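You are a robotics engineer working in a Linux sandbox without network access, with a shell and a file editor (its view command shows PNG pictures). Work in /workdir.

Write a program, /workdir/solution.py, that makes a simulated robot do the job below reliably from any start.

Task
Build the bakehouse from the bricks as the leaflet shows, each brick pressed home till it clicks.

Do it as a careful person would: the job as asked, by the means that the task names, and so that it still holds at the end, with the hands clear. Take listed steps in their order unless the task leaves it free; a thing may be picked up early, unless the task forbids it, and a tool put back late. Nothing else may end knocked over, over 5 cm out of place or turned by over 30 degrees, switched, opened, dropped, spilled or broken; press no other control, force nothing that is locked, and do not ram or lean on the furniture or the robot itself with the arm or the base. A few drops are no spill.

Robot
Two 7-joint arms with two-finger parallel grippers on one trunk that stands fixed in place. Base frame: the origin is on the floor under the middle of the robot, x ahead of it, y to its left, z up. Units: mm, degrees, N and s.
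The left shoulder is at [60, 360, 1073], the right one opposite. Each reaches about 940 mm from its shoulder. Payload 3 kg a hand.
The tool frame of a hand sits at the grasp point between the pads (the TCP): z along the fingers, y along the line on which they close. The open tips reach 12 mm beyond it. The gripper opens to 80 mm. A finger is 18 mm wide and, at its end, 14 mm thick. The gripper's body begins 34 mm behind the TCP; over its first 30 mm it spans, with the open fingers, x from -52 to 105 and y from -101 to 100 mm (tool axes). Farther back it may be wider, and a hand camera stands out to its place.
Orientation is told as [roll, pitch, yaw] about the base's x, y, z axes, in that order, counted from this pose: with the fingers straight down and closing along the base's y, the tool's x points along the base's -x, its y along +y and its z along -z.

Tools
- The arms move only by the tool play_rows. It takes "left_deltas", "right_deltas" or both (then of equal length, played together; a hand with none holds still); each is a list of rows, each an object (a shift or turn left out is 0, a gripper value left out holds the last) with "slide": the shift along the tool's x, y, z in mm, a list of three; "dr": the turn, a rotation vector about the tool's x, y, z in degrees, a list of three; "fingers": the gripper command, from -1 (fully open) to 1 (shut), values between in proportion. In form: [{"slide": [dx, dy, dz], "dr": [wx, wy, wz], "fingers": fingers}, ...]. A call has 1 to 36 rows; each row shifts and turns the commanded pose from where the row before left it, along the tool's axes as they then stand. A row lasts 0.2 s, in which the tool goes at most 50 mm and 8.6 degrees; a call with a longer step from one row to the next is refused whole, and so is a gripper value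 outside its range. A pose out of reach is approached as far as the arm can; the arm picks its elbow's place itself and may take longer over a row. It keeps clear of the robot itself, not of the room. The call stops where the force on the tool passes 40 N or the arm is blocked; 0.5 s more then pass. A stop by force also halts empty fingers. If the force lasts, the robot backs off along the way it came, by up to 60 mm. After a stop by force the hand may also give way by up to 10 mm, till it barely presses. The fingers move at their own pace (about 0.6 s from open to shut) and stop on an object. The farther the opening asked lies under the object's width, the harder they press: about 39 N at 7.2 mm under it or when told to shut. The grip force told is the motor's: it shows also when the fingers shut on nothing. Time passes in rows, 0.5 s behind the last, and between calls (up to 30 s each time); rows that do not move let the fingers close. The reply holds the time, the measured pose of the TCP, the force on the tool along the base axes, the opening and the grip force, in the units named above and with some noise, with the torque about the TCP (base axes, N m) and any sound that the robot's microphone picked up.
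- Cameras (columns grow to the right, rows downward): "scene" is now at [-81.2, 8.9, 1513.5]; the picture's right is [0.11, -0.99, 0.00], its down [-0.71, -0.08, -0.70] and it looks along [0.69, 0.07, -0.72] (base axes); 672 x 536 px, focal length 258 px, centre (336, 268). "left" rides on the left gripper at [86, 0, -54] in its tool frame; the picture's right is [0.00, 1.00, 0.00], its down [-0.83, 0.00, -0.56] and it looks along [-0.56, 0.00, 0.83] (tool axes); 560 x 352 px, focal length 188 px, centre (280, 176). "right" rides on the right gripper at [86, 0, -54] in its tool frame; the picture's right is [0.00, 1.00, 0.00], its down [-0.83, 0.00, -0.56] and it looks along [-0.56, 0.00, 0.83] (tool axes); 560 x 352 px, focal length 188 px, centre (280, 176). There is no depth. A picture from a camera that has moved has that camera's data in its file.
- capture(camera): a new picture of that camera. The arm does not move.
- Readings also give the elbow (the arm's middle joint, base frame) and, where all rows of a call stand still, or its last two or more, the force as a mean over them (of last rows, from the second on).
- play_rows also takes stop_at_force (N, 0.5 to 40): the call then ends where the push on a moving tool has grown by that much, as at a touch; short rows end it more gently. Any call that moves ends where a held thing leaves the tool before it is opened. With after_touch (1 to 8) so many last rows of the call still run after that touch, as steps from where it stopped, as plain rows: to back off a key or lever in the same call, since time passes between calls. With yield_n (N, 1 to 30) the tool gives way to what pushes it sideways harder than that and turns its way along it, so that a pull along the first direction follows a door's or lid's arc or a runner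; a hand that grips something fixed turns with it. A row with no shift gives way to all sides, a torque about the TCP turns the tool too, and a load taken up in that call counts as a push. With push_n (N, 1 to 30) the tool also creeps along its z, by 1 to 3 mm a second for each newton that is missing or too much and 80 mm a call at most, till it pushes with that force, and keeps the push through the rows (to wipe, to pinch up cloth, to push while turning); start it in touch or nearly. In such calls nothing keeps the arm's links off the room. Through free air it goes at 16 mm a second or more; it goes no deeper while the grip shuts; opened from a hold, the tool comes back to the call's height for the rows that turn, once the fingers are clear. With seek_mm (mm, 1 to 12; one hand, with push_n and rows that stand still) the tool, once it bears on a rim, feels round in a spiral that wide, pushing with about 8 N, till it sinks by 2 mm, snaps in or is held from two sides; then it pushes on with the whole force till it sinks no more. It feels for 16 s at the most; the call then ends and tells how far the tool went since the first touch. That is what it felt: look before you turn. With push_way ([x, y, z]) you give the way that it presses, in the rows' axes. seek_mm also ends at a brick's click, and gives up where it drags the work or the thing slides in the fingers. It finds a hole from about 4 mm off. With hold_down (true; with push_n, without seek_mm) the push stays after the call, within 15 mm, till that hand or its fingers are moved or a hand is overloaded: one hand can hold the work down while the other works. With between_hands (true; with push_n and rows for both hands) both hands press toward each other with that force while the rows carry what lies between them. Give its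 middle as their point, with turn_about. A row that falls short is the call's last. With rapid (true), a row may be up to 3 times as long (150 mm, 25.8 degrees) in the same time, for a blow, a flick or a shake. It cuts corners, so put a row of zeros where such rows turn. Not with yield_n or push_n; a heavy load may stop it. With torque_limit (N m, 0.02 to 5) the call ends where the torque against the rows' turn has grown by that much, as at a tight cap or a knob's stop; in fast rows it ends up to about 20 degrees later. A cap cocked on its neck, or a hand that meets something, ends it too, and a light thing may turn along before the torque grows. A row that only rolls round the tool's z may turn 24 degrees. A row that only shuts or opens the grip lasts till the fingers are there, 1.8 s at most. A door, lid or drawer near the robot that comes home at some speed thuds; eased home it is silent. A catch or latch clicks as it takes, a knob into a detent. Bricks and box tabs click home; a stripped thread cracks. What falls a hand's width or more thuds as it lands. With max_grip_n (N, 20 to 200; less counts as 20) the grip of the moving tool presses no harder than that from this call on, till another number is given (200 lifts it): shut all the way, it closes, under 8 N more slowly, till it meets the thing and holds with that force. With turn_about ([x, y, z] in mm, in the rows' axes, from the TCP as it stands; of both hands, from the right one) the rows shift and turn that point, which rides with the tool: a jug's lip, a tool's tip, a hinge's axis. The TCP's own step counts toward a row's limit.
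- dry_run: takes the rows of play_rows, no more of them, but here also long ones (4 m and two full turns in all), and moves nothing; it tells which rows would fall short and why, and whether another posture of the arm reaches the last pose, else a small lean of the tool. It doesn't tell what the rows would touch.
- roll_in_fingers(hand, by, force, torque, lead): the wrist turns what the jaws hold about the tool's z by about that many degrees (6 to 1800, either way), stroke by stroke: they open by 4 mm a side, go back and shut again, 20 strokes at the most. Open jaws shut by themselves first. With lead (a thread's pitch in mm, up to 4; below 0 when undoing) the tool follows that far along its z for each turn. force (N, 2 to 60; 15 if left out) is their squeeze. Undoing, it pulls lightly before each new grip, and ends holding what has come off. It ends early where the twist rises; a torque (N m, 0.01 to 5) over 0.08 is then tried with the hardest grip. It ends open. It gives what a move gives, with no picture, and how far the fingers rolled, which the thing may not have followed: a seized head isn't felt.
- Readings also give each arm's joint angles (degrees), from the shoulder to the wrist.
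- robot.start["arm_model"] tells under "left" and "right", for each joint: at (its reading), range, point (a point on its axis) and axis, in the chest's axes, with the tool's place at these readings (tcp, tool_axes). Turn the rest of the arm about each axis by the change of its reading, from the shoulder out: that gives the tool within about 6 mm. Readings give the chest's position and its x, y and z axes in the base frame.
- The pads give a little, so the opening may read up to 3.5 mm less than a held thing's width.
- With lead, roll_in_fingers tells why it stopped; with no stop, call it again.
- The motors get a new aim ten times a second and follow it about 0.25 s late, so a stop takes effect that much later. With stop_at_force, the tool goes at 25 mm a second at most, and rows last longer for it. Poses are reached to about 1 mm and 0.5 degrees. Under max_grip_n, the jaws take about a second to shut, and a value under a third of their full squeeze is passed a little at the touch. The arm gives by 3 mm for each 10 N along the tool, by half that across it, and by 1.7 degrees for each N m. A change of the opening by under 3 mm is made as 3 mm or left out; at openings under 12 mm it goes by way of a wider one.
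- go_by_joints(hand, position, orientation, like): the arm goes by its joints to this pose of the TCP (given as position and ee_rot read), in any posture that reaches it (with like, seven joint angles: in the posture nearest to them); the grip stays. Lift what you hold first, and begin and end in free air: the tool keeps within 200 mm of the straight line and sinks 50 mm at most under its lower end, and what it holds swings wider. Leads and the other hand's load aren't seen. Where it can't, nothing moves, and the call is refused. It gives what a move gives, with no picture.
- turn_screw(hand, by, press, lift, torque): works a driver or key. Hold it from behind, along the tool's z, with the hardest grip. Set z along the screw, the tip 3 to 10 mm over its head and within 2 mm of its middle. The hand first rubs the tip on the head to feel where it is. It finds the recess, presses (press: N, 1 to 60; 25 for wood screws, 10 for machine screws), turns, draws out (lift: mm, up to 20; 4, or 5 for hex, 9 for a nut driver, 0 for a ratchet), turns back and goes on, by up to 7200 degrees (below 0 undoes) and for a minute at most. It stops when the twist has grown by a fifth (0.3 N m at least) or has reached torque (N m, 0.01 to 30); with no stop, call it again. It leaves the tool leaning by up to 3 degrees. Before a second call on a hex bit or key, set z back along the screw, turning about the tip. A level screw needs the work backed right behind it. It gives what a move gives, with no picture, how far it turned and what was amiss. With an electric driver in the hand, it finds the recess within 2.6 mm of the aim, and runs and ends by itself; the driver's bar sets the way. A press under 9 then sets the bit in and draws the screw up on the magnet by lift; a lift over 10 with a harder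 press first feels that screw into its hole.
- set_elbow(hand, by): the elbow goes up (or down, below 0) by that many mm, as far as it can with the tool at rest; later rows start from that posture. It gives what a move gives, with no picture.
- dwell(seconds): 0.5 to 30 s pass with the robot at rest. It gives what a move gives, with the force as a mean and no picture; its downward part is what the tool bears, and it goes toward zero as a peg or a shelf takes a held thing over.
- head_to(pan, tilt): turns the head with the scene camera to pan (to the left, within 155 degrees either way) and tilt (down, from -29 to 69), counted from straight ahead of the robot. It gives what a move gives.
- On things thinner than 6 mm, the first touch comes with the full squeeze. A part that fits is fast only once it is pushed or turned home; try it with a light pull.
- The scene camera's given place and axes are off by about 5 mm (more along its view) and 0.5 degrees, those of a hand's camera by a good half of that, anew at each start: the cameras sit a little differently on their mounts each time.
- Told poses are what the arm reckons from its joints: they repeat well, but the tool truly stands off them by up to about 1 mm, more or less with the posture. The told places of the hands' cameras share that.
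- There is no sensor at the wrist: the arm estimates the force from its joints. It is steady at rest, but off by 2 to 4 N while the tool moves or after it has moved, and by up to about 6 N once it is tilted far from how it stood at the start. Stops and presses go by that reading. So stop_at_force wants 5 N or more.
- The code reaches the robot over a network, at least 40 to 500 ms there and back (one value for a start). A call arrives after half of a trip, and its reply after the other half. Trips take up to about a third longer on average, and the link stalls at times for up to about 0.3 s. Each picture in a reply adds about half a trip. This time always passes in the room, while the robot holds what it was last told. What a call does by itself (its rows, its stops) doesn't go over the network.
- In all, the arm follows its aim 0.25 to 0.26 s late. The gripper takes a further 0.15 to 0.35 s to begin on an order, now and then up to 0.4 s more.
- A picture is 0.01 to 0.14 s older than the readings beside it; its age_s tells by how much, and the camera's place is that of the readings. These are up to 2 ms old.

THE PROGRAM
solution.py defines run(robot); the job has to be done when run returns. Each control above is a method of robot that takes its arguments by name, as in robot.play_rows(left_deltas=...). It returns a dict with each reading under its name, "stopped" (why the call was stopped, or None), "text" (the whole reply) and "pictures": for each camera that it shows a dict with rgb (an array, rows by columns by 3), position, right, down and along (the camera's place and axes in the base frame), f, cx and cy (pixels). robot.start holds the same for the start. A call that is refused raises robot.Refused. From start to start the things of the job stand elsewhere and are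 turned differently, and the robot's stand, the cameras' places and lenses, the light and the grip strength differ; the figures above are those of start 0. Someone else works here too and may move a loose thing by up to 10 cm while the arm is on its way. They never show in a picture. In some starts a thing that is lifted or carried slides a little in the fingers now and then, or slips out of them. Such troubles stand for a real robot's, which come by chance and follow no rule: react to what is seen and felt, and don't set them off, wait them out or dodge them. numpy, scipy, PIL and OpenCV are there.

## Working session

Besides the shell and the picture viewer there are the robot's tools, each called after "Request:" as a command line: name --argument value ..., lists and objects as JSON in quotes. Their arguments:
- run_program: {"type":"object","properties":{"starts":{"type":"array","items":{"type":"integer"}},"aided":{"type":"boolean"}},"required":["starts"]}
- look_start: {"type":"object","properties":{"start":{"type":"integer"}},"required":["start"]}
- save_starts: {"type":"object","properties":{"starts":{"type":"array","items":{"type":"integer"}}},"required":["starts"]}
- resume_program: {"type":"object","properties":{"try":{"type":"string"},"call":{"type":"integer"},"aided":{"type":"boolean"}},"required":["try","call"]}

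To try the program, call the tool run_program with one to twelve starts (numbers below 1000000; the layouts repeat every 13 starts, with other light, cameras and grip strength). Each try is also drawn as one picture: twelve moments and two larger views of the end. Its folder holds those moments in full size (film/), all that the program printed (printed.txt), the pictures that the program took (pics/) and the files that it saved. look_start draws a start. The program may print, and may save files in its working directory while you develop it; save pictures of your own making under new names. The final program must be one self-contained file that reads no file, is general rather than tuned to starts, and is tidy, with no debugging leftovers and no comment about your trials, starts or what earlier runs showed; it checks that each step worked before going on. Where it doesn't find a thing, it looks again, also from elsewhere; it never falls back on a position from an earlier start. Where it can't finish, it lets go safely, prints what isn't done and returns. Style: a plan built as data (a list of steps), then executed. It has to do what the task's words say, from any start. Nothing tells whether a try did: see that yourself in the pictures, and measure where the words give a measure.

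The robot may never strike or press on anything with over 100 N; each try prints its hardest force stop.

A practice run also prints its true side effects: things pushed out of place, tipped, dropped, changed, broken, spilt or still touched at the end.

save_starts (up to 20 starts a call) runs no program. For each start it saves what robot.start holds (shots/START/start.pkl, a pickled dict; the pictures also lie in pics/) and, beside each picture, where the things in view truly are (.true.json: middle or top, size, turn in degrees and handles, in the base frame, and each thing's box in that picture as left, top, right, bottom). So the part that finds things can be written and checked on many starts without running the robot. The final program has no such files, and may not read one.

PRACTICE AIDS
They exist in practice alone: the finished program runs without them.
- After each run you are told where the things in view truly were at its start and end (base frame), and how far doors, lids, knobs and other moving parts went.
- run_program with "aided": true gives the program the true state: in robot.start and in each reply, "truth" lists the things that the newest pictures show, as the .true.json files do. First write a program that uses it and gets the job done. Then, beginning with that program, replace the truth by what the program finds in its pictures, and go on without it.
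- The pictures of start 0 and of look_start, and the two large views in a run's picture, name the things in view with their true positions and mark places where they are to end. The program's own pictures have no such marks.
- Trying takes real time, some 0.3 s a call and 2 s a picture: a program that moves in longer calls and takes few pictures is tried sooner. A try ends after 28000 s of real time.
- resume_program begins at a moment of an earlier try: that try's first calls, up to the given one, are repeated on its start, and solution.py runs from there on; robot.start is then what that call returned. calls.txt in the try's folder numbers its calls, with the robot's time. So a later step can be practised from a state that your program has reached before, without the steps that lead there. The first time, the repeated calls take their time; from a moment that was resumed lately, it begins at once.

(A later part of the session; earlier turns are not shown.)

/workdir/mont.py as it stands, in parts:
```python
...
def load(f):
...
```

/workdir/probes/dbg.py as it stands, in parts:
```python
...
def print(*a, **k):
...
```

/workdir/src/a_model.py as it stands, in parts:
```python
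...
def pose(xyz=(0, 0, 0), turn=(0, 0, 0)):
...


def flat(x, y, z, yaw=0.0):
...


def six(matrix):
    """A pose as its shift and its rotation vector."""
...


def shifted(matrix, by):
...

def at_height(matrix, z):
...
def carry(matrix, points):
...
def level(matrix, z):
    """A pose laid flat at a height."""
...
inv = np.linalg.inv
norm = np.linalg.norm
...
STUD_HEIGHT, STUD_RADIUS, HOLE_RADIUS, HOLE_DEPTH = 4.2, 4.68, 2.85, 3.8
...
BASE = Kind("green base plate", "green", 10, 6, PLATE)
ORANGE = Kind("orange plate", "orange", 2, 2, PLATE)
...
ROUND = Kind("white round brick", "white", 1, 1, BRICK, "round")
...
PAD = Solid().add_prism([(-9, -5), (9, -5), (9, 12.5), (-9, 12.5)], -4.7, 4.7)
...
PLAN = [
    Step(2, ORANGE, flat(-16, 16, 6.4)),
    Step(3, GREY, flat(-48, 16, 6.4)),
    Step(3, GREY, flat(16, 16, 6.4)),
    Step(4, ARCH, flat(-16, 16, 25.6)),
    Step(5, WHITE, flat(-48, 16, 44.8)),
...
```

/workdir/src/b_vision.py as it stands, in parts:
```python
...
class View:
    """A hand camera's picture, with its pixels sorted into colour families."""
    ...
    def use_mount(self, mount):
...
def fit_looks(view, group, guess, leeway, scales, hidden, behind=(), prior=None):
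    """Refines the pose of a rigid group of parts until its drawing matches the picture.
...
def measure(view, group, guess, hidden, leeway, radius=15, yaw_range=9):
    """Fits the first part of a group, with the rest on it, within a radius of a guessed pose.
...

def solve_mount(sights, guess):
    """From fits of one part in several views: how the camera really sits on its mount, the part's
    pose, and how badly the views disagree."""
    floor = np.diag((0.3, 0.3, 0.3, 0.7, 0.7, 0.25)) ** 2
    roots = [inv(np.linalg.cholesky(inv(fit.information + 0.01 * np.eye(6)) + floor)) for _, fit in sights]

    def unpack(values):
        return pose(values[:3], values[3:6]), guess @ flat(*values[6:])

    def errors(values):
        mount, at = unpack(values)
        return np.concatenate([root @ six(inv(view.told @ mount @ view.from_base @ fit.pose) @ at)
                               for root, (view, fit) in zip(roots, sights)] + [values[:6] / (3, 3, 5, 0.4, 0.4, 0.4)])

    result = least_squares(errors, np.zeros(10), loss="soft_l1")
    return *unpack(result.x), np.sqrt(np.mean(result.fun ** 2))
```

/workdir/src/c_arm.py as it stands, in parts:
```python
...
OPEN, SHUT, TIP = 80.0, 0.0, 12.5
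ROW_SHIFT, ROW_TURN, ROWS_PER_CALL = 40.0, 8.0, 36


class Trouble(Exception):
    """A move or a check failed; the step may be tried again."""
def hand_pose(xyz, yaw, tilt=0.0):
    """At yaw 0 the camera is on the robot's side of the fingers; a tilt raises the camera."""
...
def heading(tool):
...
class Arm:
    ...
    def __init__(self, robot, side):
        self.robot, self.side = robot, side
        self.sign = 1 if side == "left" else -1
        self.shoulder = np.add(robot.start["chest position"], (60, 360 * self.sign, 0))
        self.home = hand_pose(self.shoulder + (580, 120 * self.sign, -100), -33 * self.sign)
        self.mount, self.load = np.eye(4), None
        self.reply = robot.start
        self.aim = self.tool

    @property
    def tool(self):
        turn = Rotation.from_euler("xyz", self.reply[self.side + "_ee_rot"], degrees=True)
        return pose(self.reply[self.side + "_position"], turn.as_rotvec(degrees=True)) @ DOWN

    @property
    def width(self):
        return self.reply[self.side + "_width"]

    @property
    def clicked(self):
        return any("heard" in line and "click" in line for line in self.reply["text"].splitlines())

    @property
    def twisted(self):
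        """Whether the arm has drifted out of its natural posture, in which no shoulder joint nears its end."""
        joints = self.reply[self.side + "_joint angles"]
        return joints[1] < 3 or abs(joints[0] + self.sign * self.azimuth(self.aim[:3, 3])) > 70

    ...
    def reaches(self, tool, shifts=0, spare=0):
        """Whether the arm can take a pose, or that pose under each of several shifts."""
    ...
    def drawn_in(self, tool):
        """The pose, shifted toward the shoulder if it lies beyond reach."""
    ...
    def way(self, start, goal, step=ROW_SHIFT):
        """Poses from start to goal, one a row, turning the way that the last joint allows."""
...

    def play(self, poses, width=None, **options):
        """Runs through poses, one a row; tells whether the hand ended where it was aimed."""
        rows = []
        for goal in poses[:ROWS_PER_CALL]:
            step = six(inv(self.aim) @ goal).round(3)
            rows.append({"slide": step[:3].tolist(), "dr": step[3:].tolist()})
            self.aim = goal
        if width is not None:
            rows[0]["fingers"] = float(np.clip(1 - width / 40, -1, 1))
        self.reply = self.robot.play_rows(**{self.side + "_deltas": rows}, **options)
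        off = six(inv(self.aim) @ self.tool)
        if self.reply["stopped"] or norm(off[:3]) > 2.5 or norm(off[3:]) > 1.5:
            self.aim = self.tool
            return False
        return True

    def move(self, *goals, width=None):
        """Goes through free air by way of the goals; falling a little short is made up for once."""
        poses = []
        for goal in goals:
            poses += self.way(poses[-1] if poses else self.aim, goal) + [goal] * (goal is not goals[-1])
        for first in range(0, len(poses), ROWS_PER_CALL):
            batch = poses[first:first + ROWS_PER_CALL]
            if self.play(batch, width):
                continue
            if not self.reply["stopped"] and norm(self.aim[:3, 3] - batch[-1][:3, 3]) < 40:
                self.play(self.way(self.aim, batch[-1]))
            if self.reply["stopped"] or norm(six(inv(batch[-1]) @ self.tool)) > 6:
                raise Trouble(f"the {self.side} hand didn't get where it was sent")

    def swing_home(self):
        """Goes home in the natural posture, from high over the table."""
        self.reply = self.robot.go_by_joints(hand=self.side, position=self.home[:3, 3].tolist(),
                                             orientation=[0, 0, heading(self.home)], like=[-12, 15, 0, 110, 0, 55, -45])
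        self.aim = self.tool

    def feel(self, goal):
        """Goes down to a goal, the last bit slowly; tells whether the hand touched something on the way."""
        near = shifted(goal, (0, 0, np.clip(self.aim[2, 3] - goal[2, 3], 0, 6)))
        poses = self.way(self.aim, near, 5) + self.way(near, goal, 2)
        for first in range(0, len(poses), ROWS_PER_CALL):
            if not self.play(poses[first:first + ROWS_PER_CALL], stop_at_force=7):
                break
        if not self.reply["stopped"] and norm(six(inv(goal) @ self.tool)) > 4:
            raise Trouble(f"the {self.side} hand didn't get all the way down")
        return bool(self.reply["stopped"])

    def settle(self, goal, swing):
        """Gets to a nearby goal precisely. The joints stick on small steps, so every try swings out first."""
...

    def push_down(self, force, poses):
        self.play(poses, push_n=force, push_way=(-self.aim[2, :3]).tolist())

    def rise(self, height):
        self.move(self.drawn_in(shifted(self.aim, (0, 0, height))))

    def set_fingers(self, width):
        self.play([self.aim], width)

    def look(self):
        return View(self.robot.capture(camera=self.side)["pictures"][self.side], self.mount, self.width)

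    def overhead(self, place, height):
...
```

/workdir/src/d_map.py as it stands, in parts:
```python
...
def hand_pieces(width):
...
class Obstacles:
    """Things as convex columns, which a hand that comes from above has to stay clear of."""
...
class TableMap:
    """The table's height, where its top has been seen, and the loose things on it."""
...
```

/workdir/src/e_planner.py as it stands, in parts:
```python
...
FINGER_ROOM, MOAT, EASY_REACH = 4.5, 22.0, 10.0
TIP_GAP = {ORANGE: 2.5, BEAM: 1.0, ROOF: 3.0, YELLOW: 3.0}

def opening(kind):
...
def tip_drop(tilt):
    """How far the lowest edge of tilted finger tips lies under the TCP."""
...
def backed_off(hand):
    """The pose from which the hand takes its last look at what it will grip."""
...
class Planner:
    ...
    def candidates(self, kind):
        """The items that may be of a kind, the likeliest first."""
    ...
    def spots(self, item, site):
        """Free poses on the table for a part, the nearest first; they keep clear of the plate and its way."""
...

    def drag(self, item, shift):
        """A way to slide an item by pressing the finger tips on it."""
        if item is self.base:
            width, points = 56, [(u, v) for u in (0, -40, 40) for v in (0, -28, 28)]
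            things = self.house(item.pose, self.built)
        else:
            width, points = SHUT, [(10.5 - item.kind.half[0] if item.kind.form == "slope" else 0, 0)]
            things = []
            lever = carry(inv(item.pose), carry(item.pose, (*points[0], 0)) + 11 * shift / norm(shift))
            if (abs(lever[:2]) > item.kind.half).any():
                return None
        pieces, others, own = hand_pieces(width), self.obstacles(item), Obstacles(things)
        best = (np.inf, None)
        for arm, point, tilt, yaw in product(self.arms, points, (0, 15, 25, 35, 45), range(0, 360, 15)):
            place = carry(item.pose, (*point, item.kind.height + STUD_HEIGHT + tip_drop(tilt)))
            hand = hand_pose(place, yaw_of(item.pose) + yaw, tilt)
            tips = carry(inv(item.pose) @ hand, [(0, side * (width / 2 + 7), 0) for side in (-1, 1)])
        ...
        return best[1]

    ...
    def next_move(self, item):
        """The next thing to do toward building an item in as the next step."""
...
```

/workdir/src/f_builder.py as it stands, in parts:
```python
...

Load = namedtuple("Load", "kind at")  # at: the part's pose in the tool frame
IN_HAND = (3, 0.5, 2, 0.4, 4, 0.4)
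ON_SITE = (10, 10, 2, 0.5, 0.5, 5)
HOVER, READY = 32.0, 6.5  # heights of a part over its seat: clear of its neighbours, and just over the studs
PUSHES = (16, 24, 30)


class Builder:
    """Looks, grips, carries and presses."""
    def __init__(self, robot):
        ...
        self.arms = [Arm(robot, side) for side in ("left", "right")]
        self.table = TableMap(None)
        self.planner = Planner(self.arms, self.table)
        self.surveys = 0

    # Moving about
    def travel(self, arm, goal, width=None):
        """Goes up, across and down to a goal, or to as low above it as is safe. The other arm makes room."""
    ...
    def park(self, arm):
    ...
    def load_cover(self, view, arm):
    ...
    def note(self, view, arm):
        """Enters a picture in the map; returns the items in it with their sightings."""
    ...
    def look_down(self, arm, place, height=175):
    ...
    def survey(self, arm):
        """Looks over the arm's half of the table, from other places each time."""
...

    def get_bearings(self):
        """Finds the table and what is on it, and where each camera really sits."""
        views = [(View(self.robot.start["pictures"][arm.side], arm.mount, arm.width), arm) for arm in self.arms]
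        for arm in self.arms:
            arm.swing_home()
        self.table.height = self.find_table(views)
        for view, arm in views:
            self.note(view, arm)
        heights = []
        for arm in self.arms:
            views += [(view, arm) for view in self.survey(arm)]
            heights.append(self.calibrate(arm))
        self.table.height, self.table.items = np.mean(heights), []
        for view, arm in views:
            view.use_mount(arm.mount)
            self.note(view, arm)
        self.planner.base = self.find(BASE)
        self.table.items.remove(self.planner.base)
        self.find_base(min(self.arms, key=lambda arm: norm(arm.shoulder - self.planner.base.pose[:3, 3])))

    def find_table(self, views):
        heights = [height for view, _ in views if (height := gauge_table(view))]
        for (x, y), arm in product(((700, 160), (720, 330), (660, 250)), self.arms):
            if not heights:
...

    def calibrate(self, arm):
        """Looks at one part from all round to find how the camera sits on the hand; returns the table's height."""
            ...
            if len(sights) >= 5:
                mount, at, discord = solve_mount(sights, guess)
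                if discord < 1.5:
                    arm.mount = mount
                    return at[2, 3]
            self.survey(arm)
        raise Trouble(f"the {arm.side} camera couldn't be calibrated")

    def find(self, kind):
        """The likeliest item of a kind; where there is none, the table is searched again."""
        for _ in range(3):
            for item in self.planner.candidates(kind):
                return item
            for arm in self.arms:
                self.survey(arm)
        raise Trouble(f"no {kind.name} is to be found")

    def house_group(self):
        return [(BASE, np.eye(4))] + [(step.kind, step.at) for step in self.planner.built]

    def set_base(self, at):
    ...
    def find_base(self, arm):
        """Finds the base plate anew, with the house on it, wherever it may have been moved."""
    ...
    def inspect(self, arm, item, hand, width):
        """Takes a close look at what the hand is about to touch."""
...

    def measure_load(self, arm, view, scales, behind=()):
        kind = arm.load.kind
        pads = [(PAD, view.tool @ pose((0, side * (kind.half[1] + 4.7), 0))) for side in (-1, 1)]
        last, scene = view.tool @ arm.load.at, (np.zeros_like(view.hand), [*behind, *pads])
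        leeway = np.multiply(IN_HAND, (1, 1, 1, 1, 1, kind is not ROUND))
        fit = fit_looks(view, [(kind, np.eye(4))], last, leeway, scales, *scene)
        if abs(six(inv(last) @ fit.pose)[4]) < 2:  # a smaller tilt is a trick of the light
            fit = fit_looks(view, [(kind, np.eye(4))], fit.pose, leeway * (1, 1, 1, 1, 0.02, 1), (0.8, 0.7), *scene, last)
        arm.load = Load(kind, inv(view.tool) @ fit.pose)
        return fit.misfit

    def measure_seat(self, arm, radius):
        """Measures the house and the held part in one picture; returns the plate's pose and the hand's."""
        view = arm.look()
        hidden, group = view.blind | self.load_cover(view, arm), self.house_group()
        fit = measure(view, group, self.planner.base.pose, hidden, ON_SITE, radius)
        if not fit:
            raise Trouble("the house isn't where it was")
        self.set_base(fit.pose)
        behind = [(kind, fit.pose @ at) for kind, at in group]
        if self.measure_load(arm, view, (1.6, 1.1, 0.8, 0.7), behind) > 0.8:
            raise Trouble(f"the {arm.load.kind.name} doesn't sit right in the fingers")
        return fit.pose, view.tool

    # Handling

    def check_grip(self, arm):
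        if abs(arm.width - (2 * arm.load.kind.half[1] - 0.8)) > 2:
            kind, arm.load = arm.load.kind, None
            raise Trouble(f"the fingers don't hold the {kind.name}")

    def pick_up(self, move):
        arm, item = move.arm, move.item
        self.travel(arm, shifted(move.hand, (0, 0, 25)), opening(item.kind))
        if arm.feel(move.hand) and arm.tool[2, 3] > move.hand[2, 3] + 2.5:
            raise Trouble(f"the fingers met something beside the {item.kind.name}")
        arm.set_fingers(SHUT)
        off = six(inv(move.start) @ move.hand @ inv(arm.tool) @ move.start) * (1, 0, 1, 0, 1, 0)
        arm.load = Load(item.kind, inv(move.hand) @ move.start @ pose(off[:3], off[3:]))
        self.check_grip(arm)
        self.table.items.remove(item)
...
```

```bash
cd /workdir; cp -r src /tmp/src_017; python - <<'E'
import re
p='src/c_arm.py'; s=open(p).read()
s=s.replace('''        self.mount, self.load = np.eye(4), None
        self.reply = robot.start
        self.aim = self.tool
''','''        self.mount, self.load = np.eye(4), None
        self.reply, self.heard = robot.start, Counter()
        self.aim = self.tool

    def call(self, control, **arguments):
        """Uses a control of the robot, keeps its readings and counts the sounds."""
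        try:
            self.reply = getattr(self.robot, control)(**arguments)
        except self.robot.Refused as refusal:
            self.aim = self.tool
            raise Trouble(f"the {self.side} arm refused a move ({refusal})") from None
        for line in self.reply["text"].splitlines():
            if "heard" in line:
                self.heard.update({sound: line.count(sound) for sound in ("click", "pop")})
''')
s=s.replace('''    @property
    def clicked(self):
        return any("heard" in line and "click" in line for line in self.reply["text"].splitlines())

''','''    @property
    def give(self):
        """How far the hand gives way for each newton from below: in the tool, and about shoulder and elbow."""
        tool, up = self.tool, np.array([0, 0, 1.0])
        give = 0.15 * (up + tool[2, 2] * tool[:3, 2])
        for pivot, stiffness in ((self.shoulder, 3.0e6), (self.reply[self.side + "_elbow"], 2.4e6)):
            lever = tool[:3, 3] - pivot
            give += np.cross(np.cross(lever, up), lever) / stiffness
        return give

''')
old=s[s.index('    def play(self'):s.index('    def move(self')]
new='''    def play(self, poses, width=None, pressing=False, **options):
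        """Runs through poses, one a row; tells whether the hand ended where it was aimed."""
        rows = []
        for goal in poses[:ROWS_PER_CALL]:
            step = six(inv(self.aim) @ goal).round(3)
            rows.append({"slide": step[:3].tolist(), "dr": step[3:].tolist()})
            self.aim = goal
        if width is not None:
            rows[0]["fingers"] = float(np.clip(1 - width / 40, -1, 1))
        self.call("play_rows", **{self.side + "_deltas": rows}, **options)
        off = six(inv(self.aim) @ self.tool)
        if self.reply["stopped"] or not pressing and (norm(off[:3]) > 2.5 or norm(off[3:]) > 1.5):
            self.aim = self.tool
            return False
        return True

'''
s=s.replace(old,new)
s=s.replace('''        self.reply = self.robot.go_by_joints(hand=self.side, position=self.home[:3, 3].tolist(),
                                             orientation=[0, 0, heading(self.home)], like=[-12, 15, 0, 110, 0, 55, -45])
''','''        self.call("go_by_joints", hand=self.side, position=self.home[:3, 3].tolist(),
                  orientation=[0, 0, heading(self.home)], like=[-12, 15, 0, 110, 0, 55, -45])
''')
s=s.replace('''        near = shifted(goal, (0, 0, np.clip(self.aim[2, 3] - goal[2, 3], 0, 6)))
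''','''        self.aim = self.tool
        near = shifted(goal, (0, 0, np.clip(self.aim[2, 3] - goal[2, 3], 0, 6)))
''')
old=s[s.index('    def push_down(self'):s.index('    def rise(self')]
new='''    def bear(self, rest, force):
        """Presses straight down with a force, or eases off at 0. rest is the aim at which the hand just touches."""
        touch, goal = (shifted(rest, -push * self.give) for push in (0, force))
        poses = self.way(self.aim, touch, 2.5) if self.aim[2, 3] > touch[2, 3] else []
        poses += self.way(poses[-1] if poses else self.aim, goal, 2.5)
        return self.play(poses + [goal] * 2, pressing=True)

    def push_home(self, height):
        """Presses until it clicks with the hand at a height, or as hard as is safe, and eases off again.
        Returns how far over that height the hand stayed, and whether it clicked."""
        clicks, rest, gap = self.heard["click"], shifted(self.aim, (0, 0, height - self.tool[2, 3])), 1.0
        for force in PUSHES:
            stopped = not self.bear(shifted(rest, (0, 0, gap)), force)
            gap = self.tool[2, 3] - height
            if stopped or self.heard["click"] > clicks and gap < ENGAGED:
                break
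        if not stopped:
            self.bear(shifted(rest, (0, 0, gap)), 0)
        return self.tool[2, 3] - height, self.heard["click"] > clicks

'''
s=s.replace(old,new)
s=s.replace('''    def set_fingers(self, width):
        self.play([self.aim], width)

    def look(self):
        return View(self.robot.capture(camera=self.side)["pictures"][self.side], self.mount, self.width)
''','''    def set_fingers(self, width, squeeze=200):
        self.play([self.aim], width, max_grip_n=squeeze)

    def look(self):
        self.call("capture", camera=self.side)
        return View(self.reply["pictures"][self.side], self.mount, self.width)
''')
s=s.replace('''ROW_SHIFT, ROW_TURN, ROWS_PER_CALL = 40.0, 8.0, 36
''','''ROW_SHIFT, ROW_TURN, ROWS_PER_CALL = 40.0, 8.0, 36
PUSHES = (15, 27, 27)
HOME, ENGAGED, LED_IN = 1.5, 2.2, 3.4  # a part less high than this over its seat is home, fast, or over its studs
''')
open(p,'w').write(s)
E
python - <<'E'
import numpy as np
# check the compliance formula on the measured posture: J=[14.2,34.7,1.9,111.7,...], tool (652,-188,805)
from dev import *
s=pickle.load(open('shots/9/start.pkl','rb'))
m=s['arm_model']['right']; print(type(m), m.keys() if hasattr(m,'keys') else len(m))
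J=[14.2,34.7,1.9,111.7,-1.8,34.0,-74.1]
js=m['joints'] if 'joints' in m else m
T=np.eye(4); pts=[]
for j,q in zip(js,J):
    p=np.array(j['point']);a=np.array(j['axis'])
    pts.append(carry(T,p)+s['chest position'])
    T=T@pose(p)@pose(turn=a*(q-j['at']))@pose(-p)
tool=carry(T,m['tcp'])+s['chest position'];print(tool,pts[1],pts[3])
up=np.array([0,0,1.]);g=0.3*up
for pv,k in((pts[1],3e6),(pts[3],2.4e6)):
    l=tool-pv;g=g+np.cross(np.cross(l,up),l)/k
print(g,norm(g[:2])/g[2])
E
```

```text
<class 'dict'> dict_keys(['at', 'range', 'point', 'axis', 'slides', 'tcp', 'tool_axes'])Traceback (most recent call last):
  File "<stdin>", line 10, in <module>
TypeError: string indices must be integers, not 'str'
```

```bash
cd /workdir; python - <<'E'
from dev import *
s=pickle.load(open('shots/9/start.pkl','rb'))
m=s['arm_model']['right']
for J in ([14.2,34.7,1.9,111.7,-1.8,34.0,-74.1],[45, 64, -8, 54, 8, 62, -51]):
    T=np.eye(4); pts=[]
    for at,p,a,q in zip(m['at'],np.array(m['point']),np.array(m['axis']),J):
        pts.append(carry(T,p)+s['chest position'])
        T=T@pose(p)@pose(turn=a*(q-at))@pose(-p)
    tool=carry(T,m['tcp'])+s['chest position'];print(tool,pts[1],pts[3])
    up=np.array([0,0,1.]);g=0.3*up
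    for pv,k in((pts[1],3e6),(pts[3],2.4e6)):
        l=tool-pv;g=g+np.cross(np.cross(l,up),l)/k
    print(g,norm(g[:2])/g[2])
print(m['range'])
E
```

```text
[ 651.53 -189.45  804.26] [  60.1 -360.2 1073. ] [ 299.52 -296.81 1285.89]
[0.12 0.04 0.48] 0.26721096110685116
[657.68 152.97 826.72] [  60.1 -360.2 1073. ] [ 294.38 -142.18 1138.13]
[0.1  0.08 0.6 ] 0.20963811854116737
[[-164.0, 164.0], [-99.0, 99.0], [-164.0, 164.0], [6.0, 174.0], [-164.0, 164.0], [-33.0, 179.0], [-209.0, 119.0]]
```

```bash
cd /workdir; python - <<'E'
p='src/c_arm.py'; s=open(p).read()
s=s.replace('((self.shoulder, 3.0e6), (self.reply[self.side + "_elbow"], 2.4e6))','((self.shoulder, 2.6e6), (self.reply[self.side + "_elbow"], 2.1e6))')
s=s.replace('if stopped or self.heard["click"] > clicks and gap < ENGAGED:','if stopped or gap < -LED_IN or self.heard["click"] > clicks and gap < ENGAGED:')
open(p,'w').write(s)

p='src/b_vision.py'; s=open(p).read()
s=s.replace('''def solve_mount(sights, guess):
    """From fits of one part in several views: how the camera really sits on its mount, the part's
    pose, and how badly the views disagree."""''','''def solve_mount(sights, guess, doubt):
    """From fits of one part in several views: how the camera really sits on its mount, the part's
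    pose, and how badly the views disagree. doubt is how far the guessed height may be off."""''')
s=s.replace('''                               for root, (view, fit) in zip(roots, sights)] + [values[:6] / (3, 3, 5, 0.4, 0.4, 0.4)])''','''                               for root, (view, fit) in zip(roots, sights)]
                              + [values / (3, 3, 5, 0.4, 0.4, 0.4, 100, 100, doubt, 100)])''')
open(p,'w').write(s)

p='src/e_planner.py'; s=open(p).read()
s=s.replace('TIP_GAP = {ORANGE: 2.5,','TIP_GAP = {ORANGE: 2.7,')
s=s.replace('''    def drag(self, item, shift):''','''    def shelf_for(self, arm, item):
        """A free pose on the table for the part that an arm holds."""
        obstacles, pieces = self.obstacles(), hand_pieces(opening(item.kind))
        for at in self.spots(item, self.base.pose):
            hand = at @ inv(arm.load.at)
            if arm.reaches(hand, spare=EASY_REACH) and obstacles.gap(hand, pieces) > 5:
                return at
        raise Trouble(f"there is no free spot for the {item.kind.name}")

    def pressing(self, step):
        """An arm and a pose on the plate that put shut fingers on a part's studs, unless these are covered."""
        kind, options = step.kind, []
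        top = carry(step.at, (10.5 - kind.half[0] if kind.form == "slope" else 0, 0, kind.height + STUD_HEIGHT))
        higher = Obstacles((other.kind, other.at) for other in self.built if other.at[2, 3] + other.kind.height > top[2])
        for arm, tilt, yaw in product(self.arms, (0, 15, 25, 35), (0, 180, 90, 270)):
            local = hand_pose(top + (0, 0, tip_drop(tilt)), yaw, tilt)
            hand = self.base.pose @ local
            if (higher.gap(local, hand_pieces(SHUT)) > 0.5 and arm.reaches(hand, spare=EASY_REACH / 2)
                    and arm.reaches(backed_off(hand))):
                away = min(norm(six(inv(arm.aim) @ hand)) / 100, 2)
                options.append((tilt / 10 + (yaw % 180 > 0) + away, arm, local))
        return min(options, key=lambda option: option[0])[1:] if options else None

    def drag(self, item, shift):''')
open(p,'w').write(s)

p='src/f_builder.py'; s=open(p).read()
s=s.replace('''Load = namedtuple("Load", "kind at")  # at: the part's pose in the tool frame
IN_HAND = (3, 0.5, 2, 0.4, 4, 0.4)
''','''Load = namedtuple("Load", "item kind gripped at")  # the part's pose in the tool frame, at the grip and now
IN_HAND, AS_GRIPPED = (3, 0.5, 2, 0.2, 4, 0.4), (3, 0.5, 0, 0, 0, 0.4)
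''')
s=s.replace('''PUSHES = (16, 24, 30)
''','''PECKS = ((0, 0), (1, 0), (-1, 0), (0, 0.9), (0, -0.9), (2, 0), (-2, 0))  # where to try, along the tool's x and y
''')
s=s.replace('''        self.surveys = 0
''','''        self.surveys = self.pops_mended = 0
''')
old=s[s.index('    def get_bearings(self):'):s.index('    def find_table(self')]
new='''    def get_bearings(self):
        """Finds the table and what is on it, and where each camera really sits."""
        views = [(View(self.robot.start["pictures"][arm.side], arm.mount, OPEN), arm) for arm in self.arms]
        for arm in self.arms:
            arm.swing_home()
        self.planner.base, self.table.items = None, []
        self.table.height = self.find_table(views)
        for view, arm in views:
            self.note(view, arm)
        heights = []
        for arm in self.arms:
            views += [(view, arm) for view in self.survey(arm)]
            heights.append(self.calibrate(arm))
        self.table.height, self.table.items = np.mean(heights), []
        for view, arm in views:
            view.use_mount(arm.mount)
            self.note(view, arm)
        self.planner.base = self.find(BASE)
        self.table.items.remove(self.planner.base)
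        self.set_base(self.planner.base.pose)
        self.find_base(min(self.arms, key=lambda arm: norm(arm.shoulder - self.planner.base.pose[:3, 3])))

'''
s=s.replace(old,new)
s=s.replace('''                mount, at, discord = solve_mount(sights, guess)
                if discord < 1.5:
                    arm.mount = mount
                    return at[2, 3]
            self.survey(arm)
        raise Trouble(f"the {arm.side} camera couldn't be calibrated")
''','''                _, at, discord = solve_mount(sights, guess, 30)
                if discord < 1.5 and abs((height := self.touch(arm, item.kind, at)) - at[2, 3]) < 5:
                    arm.mount = solve_mount(sights, at_height(at, height), 0.1)[0]
                    return height
            self.survey(arm)
        raise Trouble(f"the {arm.side} camera couldn't be calibrated")

    def touch(self, arm, kind, at):
        """The table's height, from a light touch on a part's studs."""
        top = kind.height + STUD_HEIGHT + TIP
        hand = arm.drawn_in(hand_pose(at[:3, 3] + (0, 0, top), heading(arm.aim)))
        self.travel(arm, shifted(hand, (0, 0, 20)), SHUT)
        arm.feel(shifted(hand, (0, 0, -9)))
        height = arm.tool[2, 3] - top
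        arm.rise(40)
        return height
''')
old=s[s.index('    def find(self, kind):'):s.index('    def house_group(self):')]
new='''    def find(self, kind):
        """The likeliest item of a kind; where there is none, the table is searched again."""
        for _ in range(4):
            for item in self.planner.candidates(kind):
                if item.kind is kind:
                    return item
            for arm in self.arms:
                self.survey(arm)
        raise Trouble(f"no {kind.name} is to be found")

'''
s=s.replace(old,new)
old=s[s.index('    def measure_load(self'):]
new='''    def measure_load(self, arm, view, scales, behind=()):
        """Measures the held part in the fingers. Its height and tilt are those of the grip, unless it has slid."""
        _, kind, gripped, at = arm.load
        pads = [(PAD, view.tool @ pose((0, side * (kind.half[1] + 4.7), 0))) for side in (-1, 1)]
        group, scene = [(kind, np.eye(4))], (np.zeros_like(view.hand), [*behind, *pads])
        turning = (1, 1, 1, 1, 1, kind is not ROUND)
        fit = fit_looks(view, group, view.tool @ at, np.multiply(IN_HAND, turning), scales, *scene)
        change = six(inv(view.tool @ gripped) @ fit.pose)
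        if abs(change[2]) < 2.2 and abs(change[4]) < 2.2:
            guess = view.tool @ gripped @ pose((change[0], 0, 0))
            fit = fit_looks(view, group, guess, np.multiply(AS_GRIPPED, turning), (1.1, 0.8, 0.7), *scene)
        arm.load = arm.load._replace(at=inv(view.tool) @ fit.pose)
        return fit.misfit

    def measure_seat(self, arm, goal, radius):
        """Measures the house and the held part in one picture; returns the hand's pose with the part home."""
        view = arm.look()
        self.check_grip(arm)
        hidden, group = view.blind | self.load_cover(view, arm), self.house_group()
        fit = measure(view, group, self.planner.base.pose, hidden, ON_SITE, radius)
        if not fit:
            raise Trouble("the house isn't where it was")
        self.set_base(fit.pose)
        behind = [(kind, fit.pose @ at) for kind, at in group]
        if self.measure_load(arm, view, (1.6, 1.1, 0.8, 0.7), behind) > 0.9:
            raise Trouble(f"the {arm.load.kind.name} doesn't sit right in the fingers")
        seat = shifted(fit.pose @ goal, (arm.tool - view.tool)[:3, 3])
        return level(seat, self.table.height + goal[2, 3]) @ inv(arm.load.at)

    # Handling

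    def check_grip(self, arm):
        kind = arm.load.kind
        if arm.width < 5:
            arm.load = None
            raise Trouble(f"the {kind.name} has left the fingers")
        if abs(arm.width - (2 * kind.half[1] - 0.8)) > 2:
            raise Trouble(f"the {kind.name} isn't held by its sides")

    def pick_up(self, arm, item, start, hand):
        kind = item.kind
        self.travel(arm, shifted(hand, (0, 0, 25)), opening(kind))
        if arm.feel(hand) and arm.tool[2, 3] > hand[2, 3] + 2.5:
            raise Trouble(f"the fingers met something beside the {kind.name}")
        arm.set_fingers(SHUT)
        if abs(arm.width - (2 * kind.half[1] - 0.8)) > 2:
            raise Trouble(f"the fingers didn't shut on the {kind.name}")
        off = six(inv(start) @ hand @ inv(arm.tool) @ start) * (1, 0, 1, 0, 1, 0)
        gripped = inv(hand) @ start @ pose(off[:3], off[3:])
        arm.load = Load(item, kind, gripped, gripped)
        self.table.items = [other for other in self.table.items if other is not item]
        arm.move(at_height(hand, hand[2, 3] + 3), arm.drawn_in(shifted(hand, (0, 0, 35))))
        self.check_grip(arm)
        if self.measure_load(arm, arm.look(), (2.2, 1.5, 1.0, 0.7)) > 0.85:
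            raise Trouble(f"what the fingers hold is no {kind.name}")

    def put_down(self, arm, goal):
        item, hand = arm.load.item, goal @ inv(arm.load.at)
        self.travel(arm, shifted(hand, (0, 0, 30)))
        self.note(arm.look(), arm)
        if self.planner.obstacles().gap(hand, np.r_[hand_pieces(arm.width + 10), [carry(arm.load.at, item.kind.box)]]) < 1:
            raise Trouble(f"the spot for the {item.kind.name} isn't free")
        if arm.width > 5:
            arm.feel(shifted(hand, (0, 0, -1.5)))
        self.check_grip(arm) if arm.width < 5 else None
        item.settle(item.kind, goal)
        self.table.items.append(item)
        self.let_go(arm)

    def let_go(self, arm):
        """Eases the grip before it opens, as a part springs from a hard one."""
        kind, arm.load = arm.load.kind, None
        arm.set_fingers(SHUT, squeeze=20)
        arm.set_fingers(opening(kind), squeeze=20)
        arm.rise(45)

    def drag(self, move):
        arm = move.arm
        self.travel(arm, shifted(move.hand, (0, 0, 20)), move.width)
        if not arm.feel(shifted(move.hand, (0, 0, -7))) or arm.tool[2, 3] > move.hand[2, 3] + 4:
            raise Trouble(f"the fingers didn't come to rest on the {move.item.kind.name}")
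        start = arm.tool
        way = arm.way(arm.aim, shifted(arm.aim, move.shift), max(5, norm(move.shift) / 35))
        arm.play(way, push_n=7, push_way=(-arm.aim[2, :3]).tolist())
        gone = (arm.tool - start)[:3, 3] * (1, 1, 0)
        move.item.settle(move.item.kind, shifted(move.item.pose, gone))
        arm.rise(45)
        if move.item is self.planner.base:
            self.set_base(move.item.pose)
            self.find_base(arm)

    # Building

    def line_up(self, arm, goal):
        """Brings the held part over its studs by sight, keeping off its neighbours.
        Returns the hand's pose with the part home, and the side on which there is room."""
        beside = [step.at[:3, 3] for step in self.planner.built if step.at[2, 3] + step.kind.height > goal[2, 3] + 1]
        away = (goal[:3, 3] - np.mean(beside, 0)) * (1, 1, 0) if beside else np.zeros(3)
        away = self.planner.base.pose[:3, :3] @ away / (norm(away) + 1e-9)
        self.travel(arm, shifted(self.planner.base.pose @ goal @ inv(arm.load.at), 1.5 * away + (0, 0, HOVER)))
        home = self.measure_seat(arm, goal, 15)
        for _ in range(3):
            arm.move(at_height(shifted(home, 1.5 * away), arm.aim[2, 3]))
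            if arm.feel(shifted(home, 1.5 * away + (0, 0, READY + 1))):
                raise Trouble(f"the {arm.load.kind.name} met something on its way down")
            last, home = home, self.measure_seat(arm, goal, 0)
            if norm(six(inv(last) @ home)) < 3:
                break
        return home, away

    def set_on(self, arm, goal):
        """Tries the held part on its studs, at the measured place and round it, and lets go once they take it.
        Returns how far over its seat it stands, and whether it clicked."""
        for _ in range(2):
            home, away = self.line_up(arm, goal)
            swing = (4 * away if away.any() else carry(flat(0, 0, 0, heading(home)), (3, 3, 0))) + (0, 0, 6)
            for peck in PECKS:
                aside = carry(flat(0, 0, 0, heading(home)), (*peck, 0))
                if aside @ away < -1.5:
                    continue
                arm.settle(shifted(home, aside + 0.1 * away + (0, 0, READY)), swing)
                gap, clicked = arm.push_home(home[2, 3])
                if clicked or gap < LED_IN:
                    self.let_go(arm)
                    return gap, clicked
                arm.rise(READY + 2 - gap)
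                self.check_grip(arm)
        raise Trouble(f"the {arm.load.kind.name} doesn't go onto its studs")

    def press(self, arm, local):
        """Presses on the house with shut fingers; returns as push_home does."""
        self.inspect(arm, self.planner.base, self.planner.base.pose @ local, SHUT)
        hand = self.planner.base.pose @ local
        self.travel(arm, shifted(hand, (0, 0, 20)), SHUT)
        if arm.feel(shifted(hand, (0, 0, 5.5))):
            result = arm.tool[2, 3] - hand[2, 3], False
        else:
            result = arm.push_home(hand[2, 3])
        arm.rise(40)
        return result

    def build_in(self, move):
        """Carries a part to its place and makes sure that it is home; one that only rests there is gripped anew."""
        arm, item, hand, start, goal, step = move
        grip = inv(start) @ hand
        for _ in range(3):
            self.pick_up(arm, item, start, start @ grip)
            gap, clicked = self.set_on(arm, goal)
            for _ in range(2):
                if (not clicked or abs(gap) > HOME) and (pressing := self.planner.pressing(step)):
                    gap, click = self.press(*pressing)
                    clicked |= click
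            if abs(gap) < HOME:
                return self.planner.built.append(step)
            if not 0 < gap < 2 * STUD_HEIGHT:
                break
            start = shifted(self.planner.base.pose @ goal, (0, 0, gap))
        raise Trouble(f"the {step.kind.name} didn't stay on its studs")

    def firm_up(self):
        """If anything was heard to pop loose, presses on all of the house that lies open."""
        for _ in range(3):
            pops = sum(arm.heard["pop"] for arm in self.arms)
            if pops == self.pops_mended:
                break
            for step in self.planner.built:
                if pressing := self.planner.pressing(step):
                    self.press(*pressing)
            self.pops_mended = pops

    def perform(self, move):
        if isinstance(move, Drag):
            self.drag(move)
        elif move.step:
            self.build_in(move)
        else:
            self.pick_up(move.arm, move.item, move.start, move.hand)
            self.put_down(move.arm, move.goal)

    def advance(self, step):
        """Makes one move toward a step, once a close look has borne the move out."""
        looked_at = None
        for _ in range(6):
            move = self.planner.next_move(self.find(step.kind))
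            if move is None:
                raise Trouble(f"there is no way to get at the {step.kind.name}")
            if (looked_at and move.arm is looked_at.arm and move.item is looked_at.item
                    and norm(six(inv(looked_at.hand) @ move.hand)) < 25):
                return self.perform(move)
            self.inspect(move.arm, move.item, move.hand, move.width if isinstance(move, Drag) else opening(move.item.kind))
            looked_at = move
        raise Trouble(f"the looks at the {step.kind.name} don't agree")

    def build(self, step):
        for _ in range(30):
            self.firm_up()
            if any(done is step for done in self.planner.built):
                return
            self.advance(step)
        raise Trouble(f"the {step.kind.name} gets no nearer to its place")

    # Getting out of trouble

    def free_hand(self, arm):
        """Lifts a hand clear, looks at what is under it, and puts away what it still holds."""
        if not arm.load and arm.width > 5:
            arm.set_fingers(SHUT if arm.reply[arm.side + "_finger_force"] > 15 else arm.width, squeeze=20)
            arm.set_fingers(min(arm.width + 8, OPEN))
        arm.rise(40)
        if arm.twisted:
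            self.park(arm)
        elif self.planner.base:
            self.note(self.look_down(arm, arm.aim[:2, 3]), arm)
        if arm.load:
            self.put_down(arm, self.planner.shelf_for(arm, arm.load.item))

    def recover(self):
        for arm, _ in product(self.arms, range(3)):
            try:
                if arm.load or arm.aim[2, 3] < self.table.height + 165:
                    self.free_hand(arm)
            except Trouble as trouble:
                print(f"While recovering: {trouble}.")

    def persist(self, action, *arguments):
        """Does something, starting over after each trouble; tells whether it got done."""
        for _ in range(TRIES):
            try:
                action(*arguments)
                return True
            except Trouble as trouble:
                print(f"Trying again, since {trouble}.")
                self.recover()
        return False


def run(robot):
    builder = Builder(robot)
    if builder.persist(builder.get_bearings):
        for step in PLAN:
            if not builder.persist(builder.build, step):
                break
    for arm in builder.arms:
        builder.persist(builder.park, arm)
    for step in builder.planner.remaining:
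        print(f"Not done: step {step.number}, the {step.kind.name}.")
'''
s=s.replace(old,new)
s=s.replace("PECKS = (","TRIES = 8\nPECKS = (")
s=s.replace("self.table = TableMap(None)","self.table = TableMap(0.0)")
open(p,'w').write(s)
E
sed -n 1,70p src/f_builder.py
```

```text
# ------------------------------------------------------------------------------------------
# Doing it

Load = namedtuple("Load", "item kind gripped at")  # the part's pose in the tool frame, at the grip and now
IN_HAND, AS_GRIPPED = (3, 0.5, 2, 0.2, 4, 0.4), (3, 0.5, 0, 0, 0, 0.4)
ON_SITE = (10, 10, 2, 0.5, 0.5, 5)
HOVER, READY = 32.0, 6.5  # heights of a part over its seat: clear of its neighbours, and just over the studs
TRIES = 8
PECKS = ((0, 0), (1, 0), (-1, 0), (0, 0.9), (0, -0.9), (2, 0), (-2, 0))  # where to try, along the tool's x and y


class Builder:
    """Looks, grips, carries and presses."""

    def __init__(self, robot):
        self.robot = robot
        self.arms = [Arm(robot, side) for side in ("left", "right")]
        self.table = TableMap(0.0)
        self.planner = Planner(self.arms, self.table)
        self.surveys = self.pops_mended = 0

    # Moving about

    def travel(self, arm, goal, width=None):
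        """Goes up, across and down to a goal, or to as low above it as is safe. The other arm makes room."""
        for other in self.arms:
            if other is not arm or arm.twisted:
                self.park(other)
        self.cruise(arm, goal, width)

    def park(self, arm):
        if norm(six(inv(arm.home) @ arm.aim)) > 10:
            self.cruise(arm, arm.home)
        if arm.twisted:
            arm.swing_home()

    def cruise(self, arm, goal, width=None):
        obstacles = self.planner.obstacles()
        pieces = np.r_[hand_pieces(arm.width), hand_pieces(arm.width if width is None else width)]
        if arm.load:
            pieces = np.r_[pieces, [carry(arm.load.at, arm.load.kind.box)]]

        def safe_height(tool, z):
            z = max(z, self.table.height + 30 + tool[2, 3] - carry(tool, pieces)[..., 2].min())
            while z < self.table.height + 300 and obstacles.gap(at_height(tool, z), pieces) < 8:
                z += 4
            return z

        top = max(arm.aim[2, 3], goal[2, 3])
        for tool in arm.way(arm.aim, goal, 12):
            top = safe_height(tool, top)
        corners_of_way = [at_height(arm.aim, top), at_height(goal, top), at_height(goal, safe_height(goal, goal[2, 3]))]
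        arm.move(*map(arm.drawn_in, corners_of_way), width=width)

    # Looking

    def house_cover(self, view, margin):
        base = self.planner.base
        things = [(BASE, base.pose)] + self.planner.house(base.pose, self.planner.built) if base else []
        return view.cover([carry(at, kind.shell) for kind, at in things], margin)

    def load_cover(self, view, arm):
        return view.cover([carry(view.tool @ arm.load.at, arm.load.kind.box)] if arm.load else [], 4)

    def base_has_moved(self, view, hidden):
        inner = view.cover([carry(self.planner.base.pose, corners((-68, 68), (-36, 36), (PLATE,)))]) & ~hidden
        return (inner & (view.family == TABLE)).sum() > 0.08 * inner.sum() + 40

    def note(self, view, arm):
        """Enters a picture in the map; returns the items in it with their sightings."""
```

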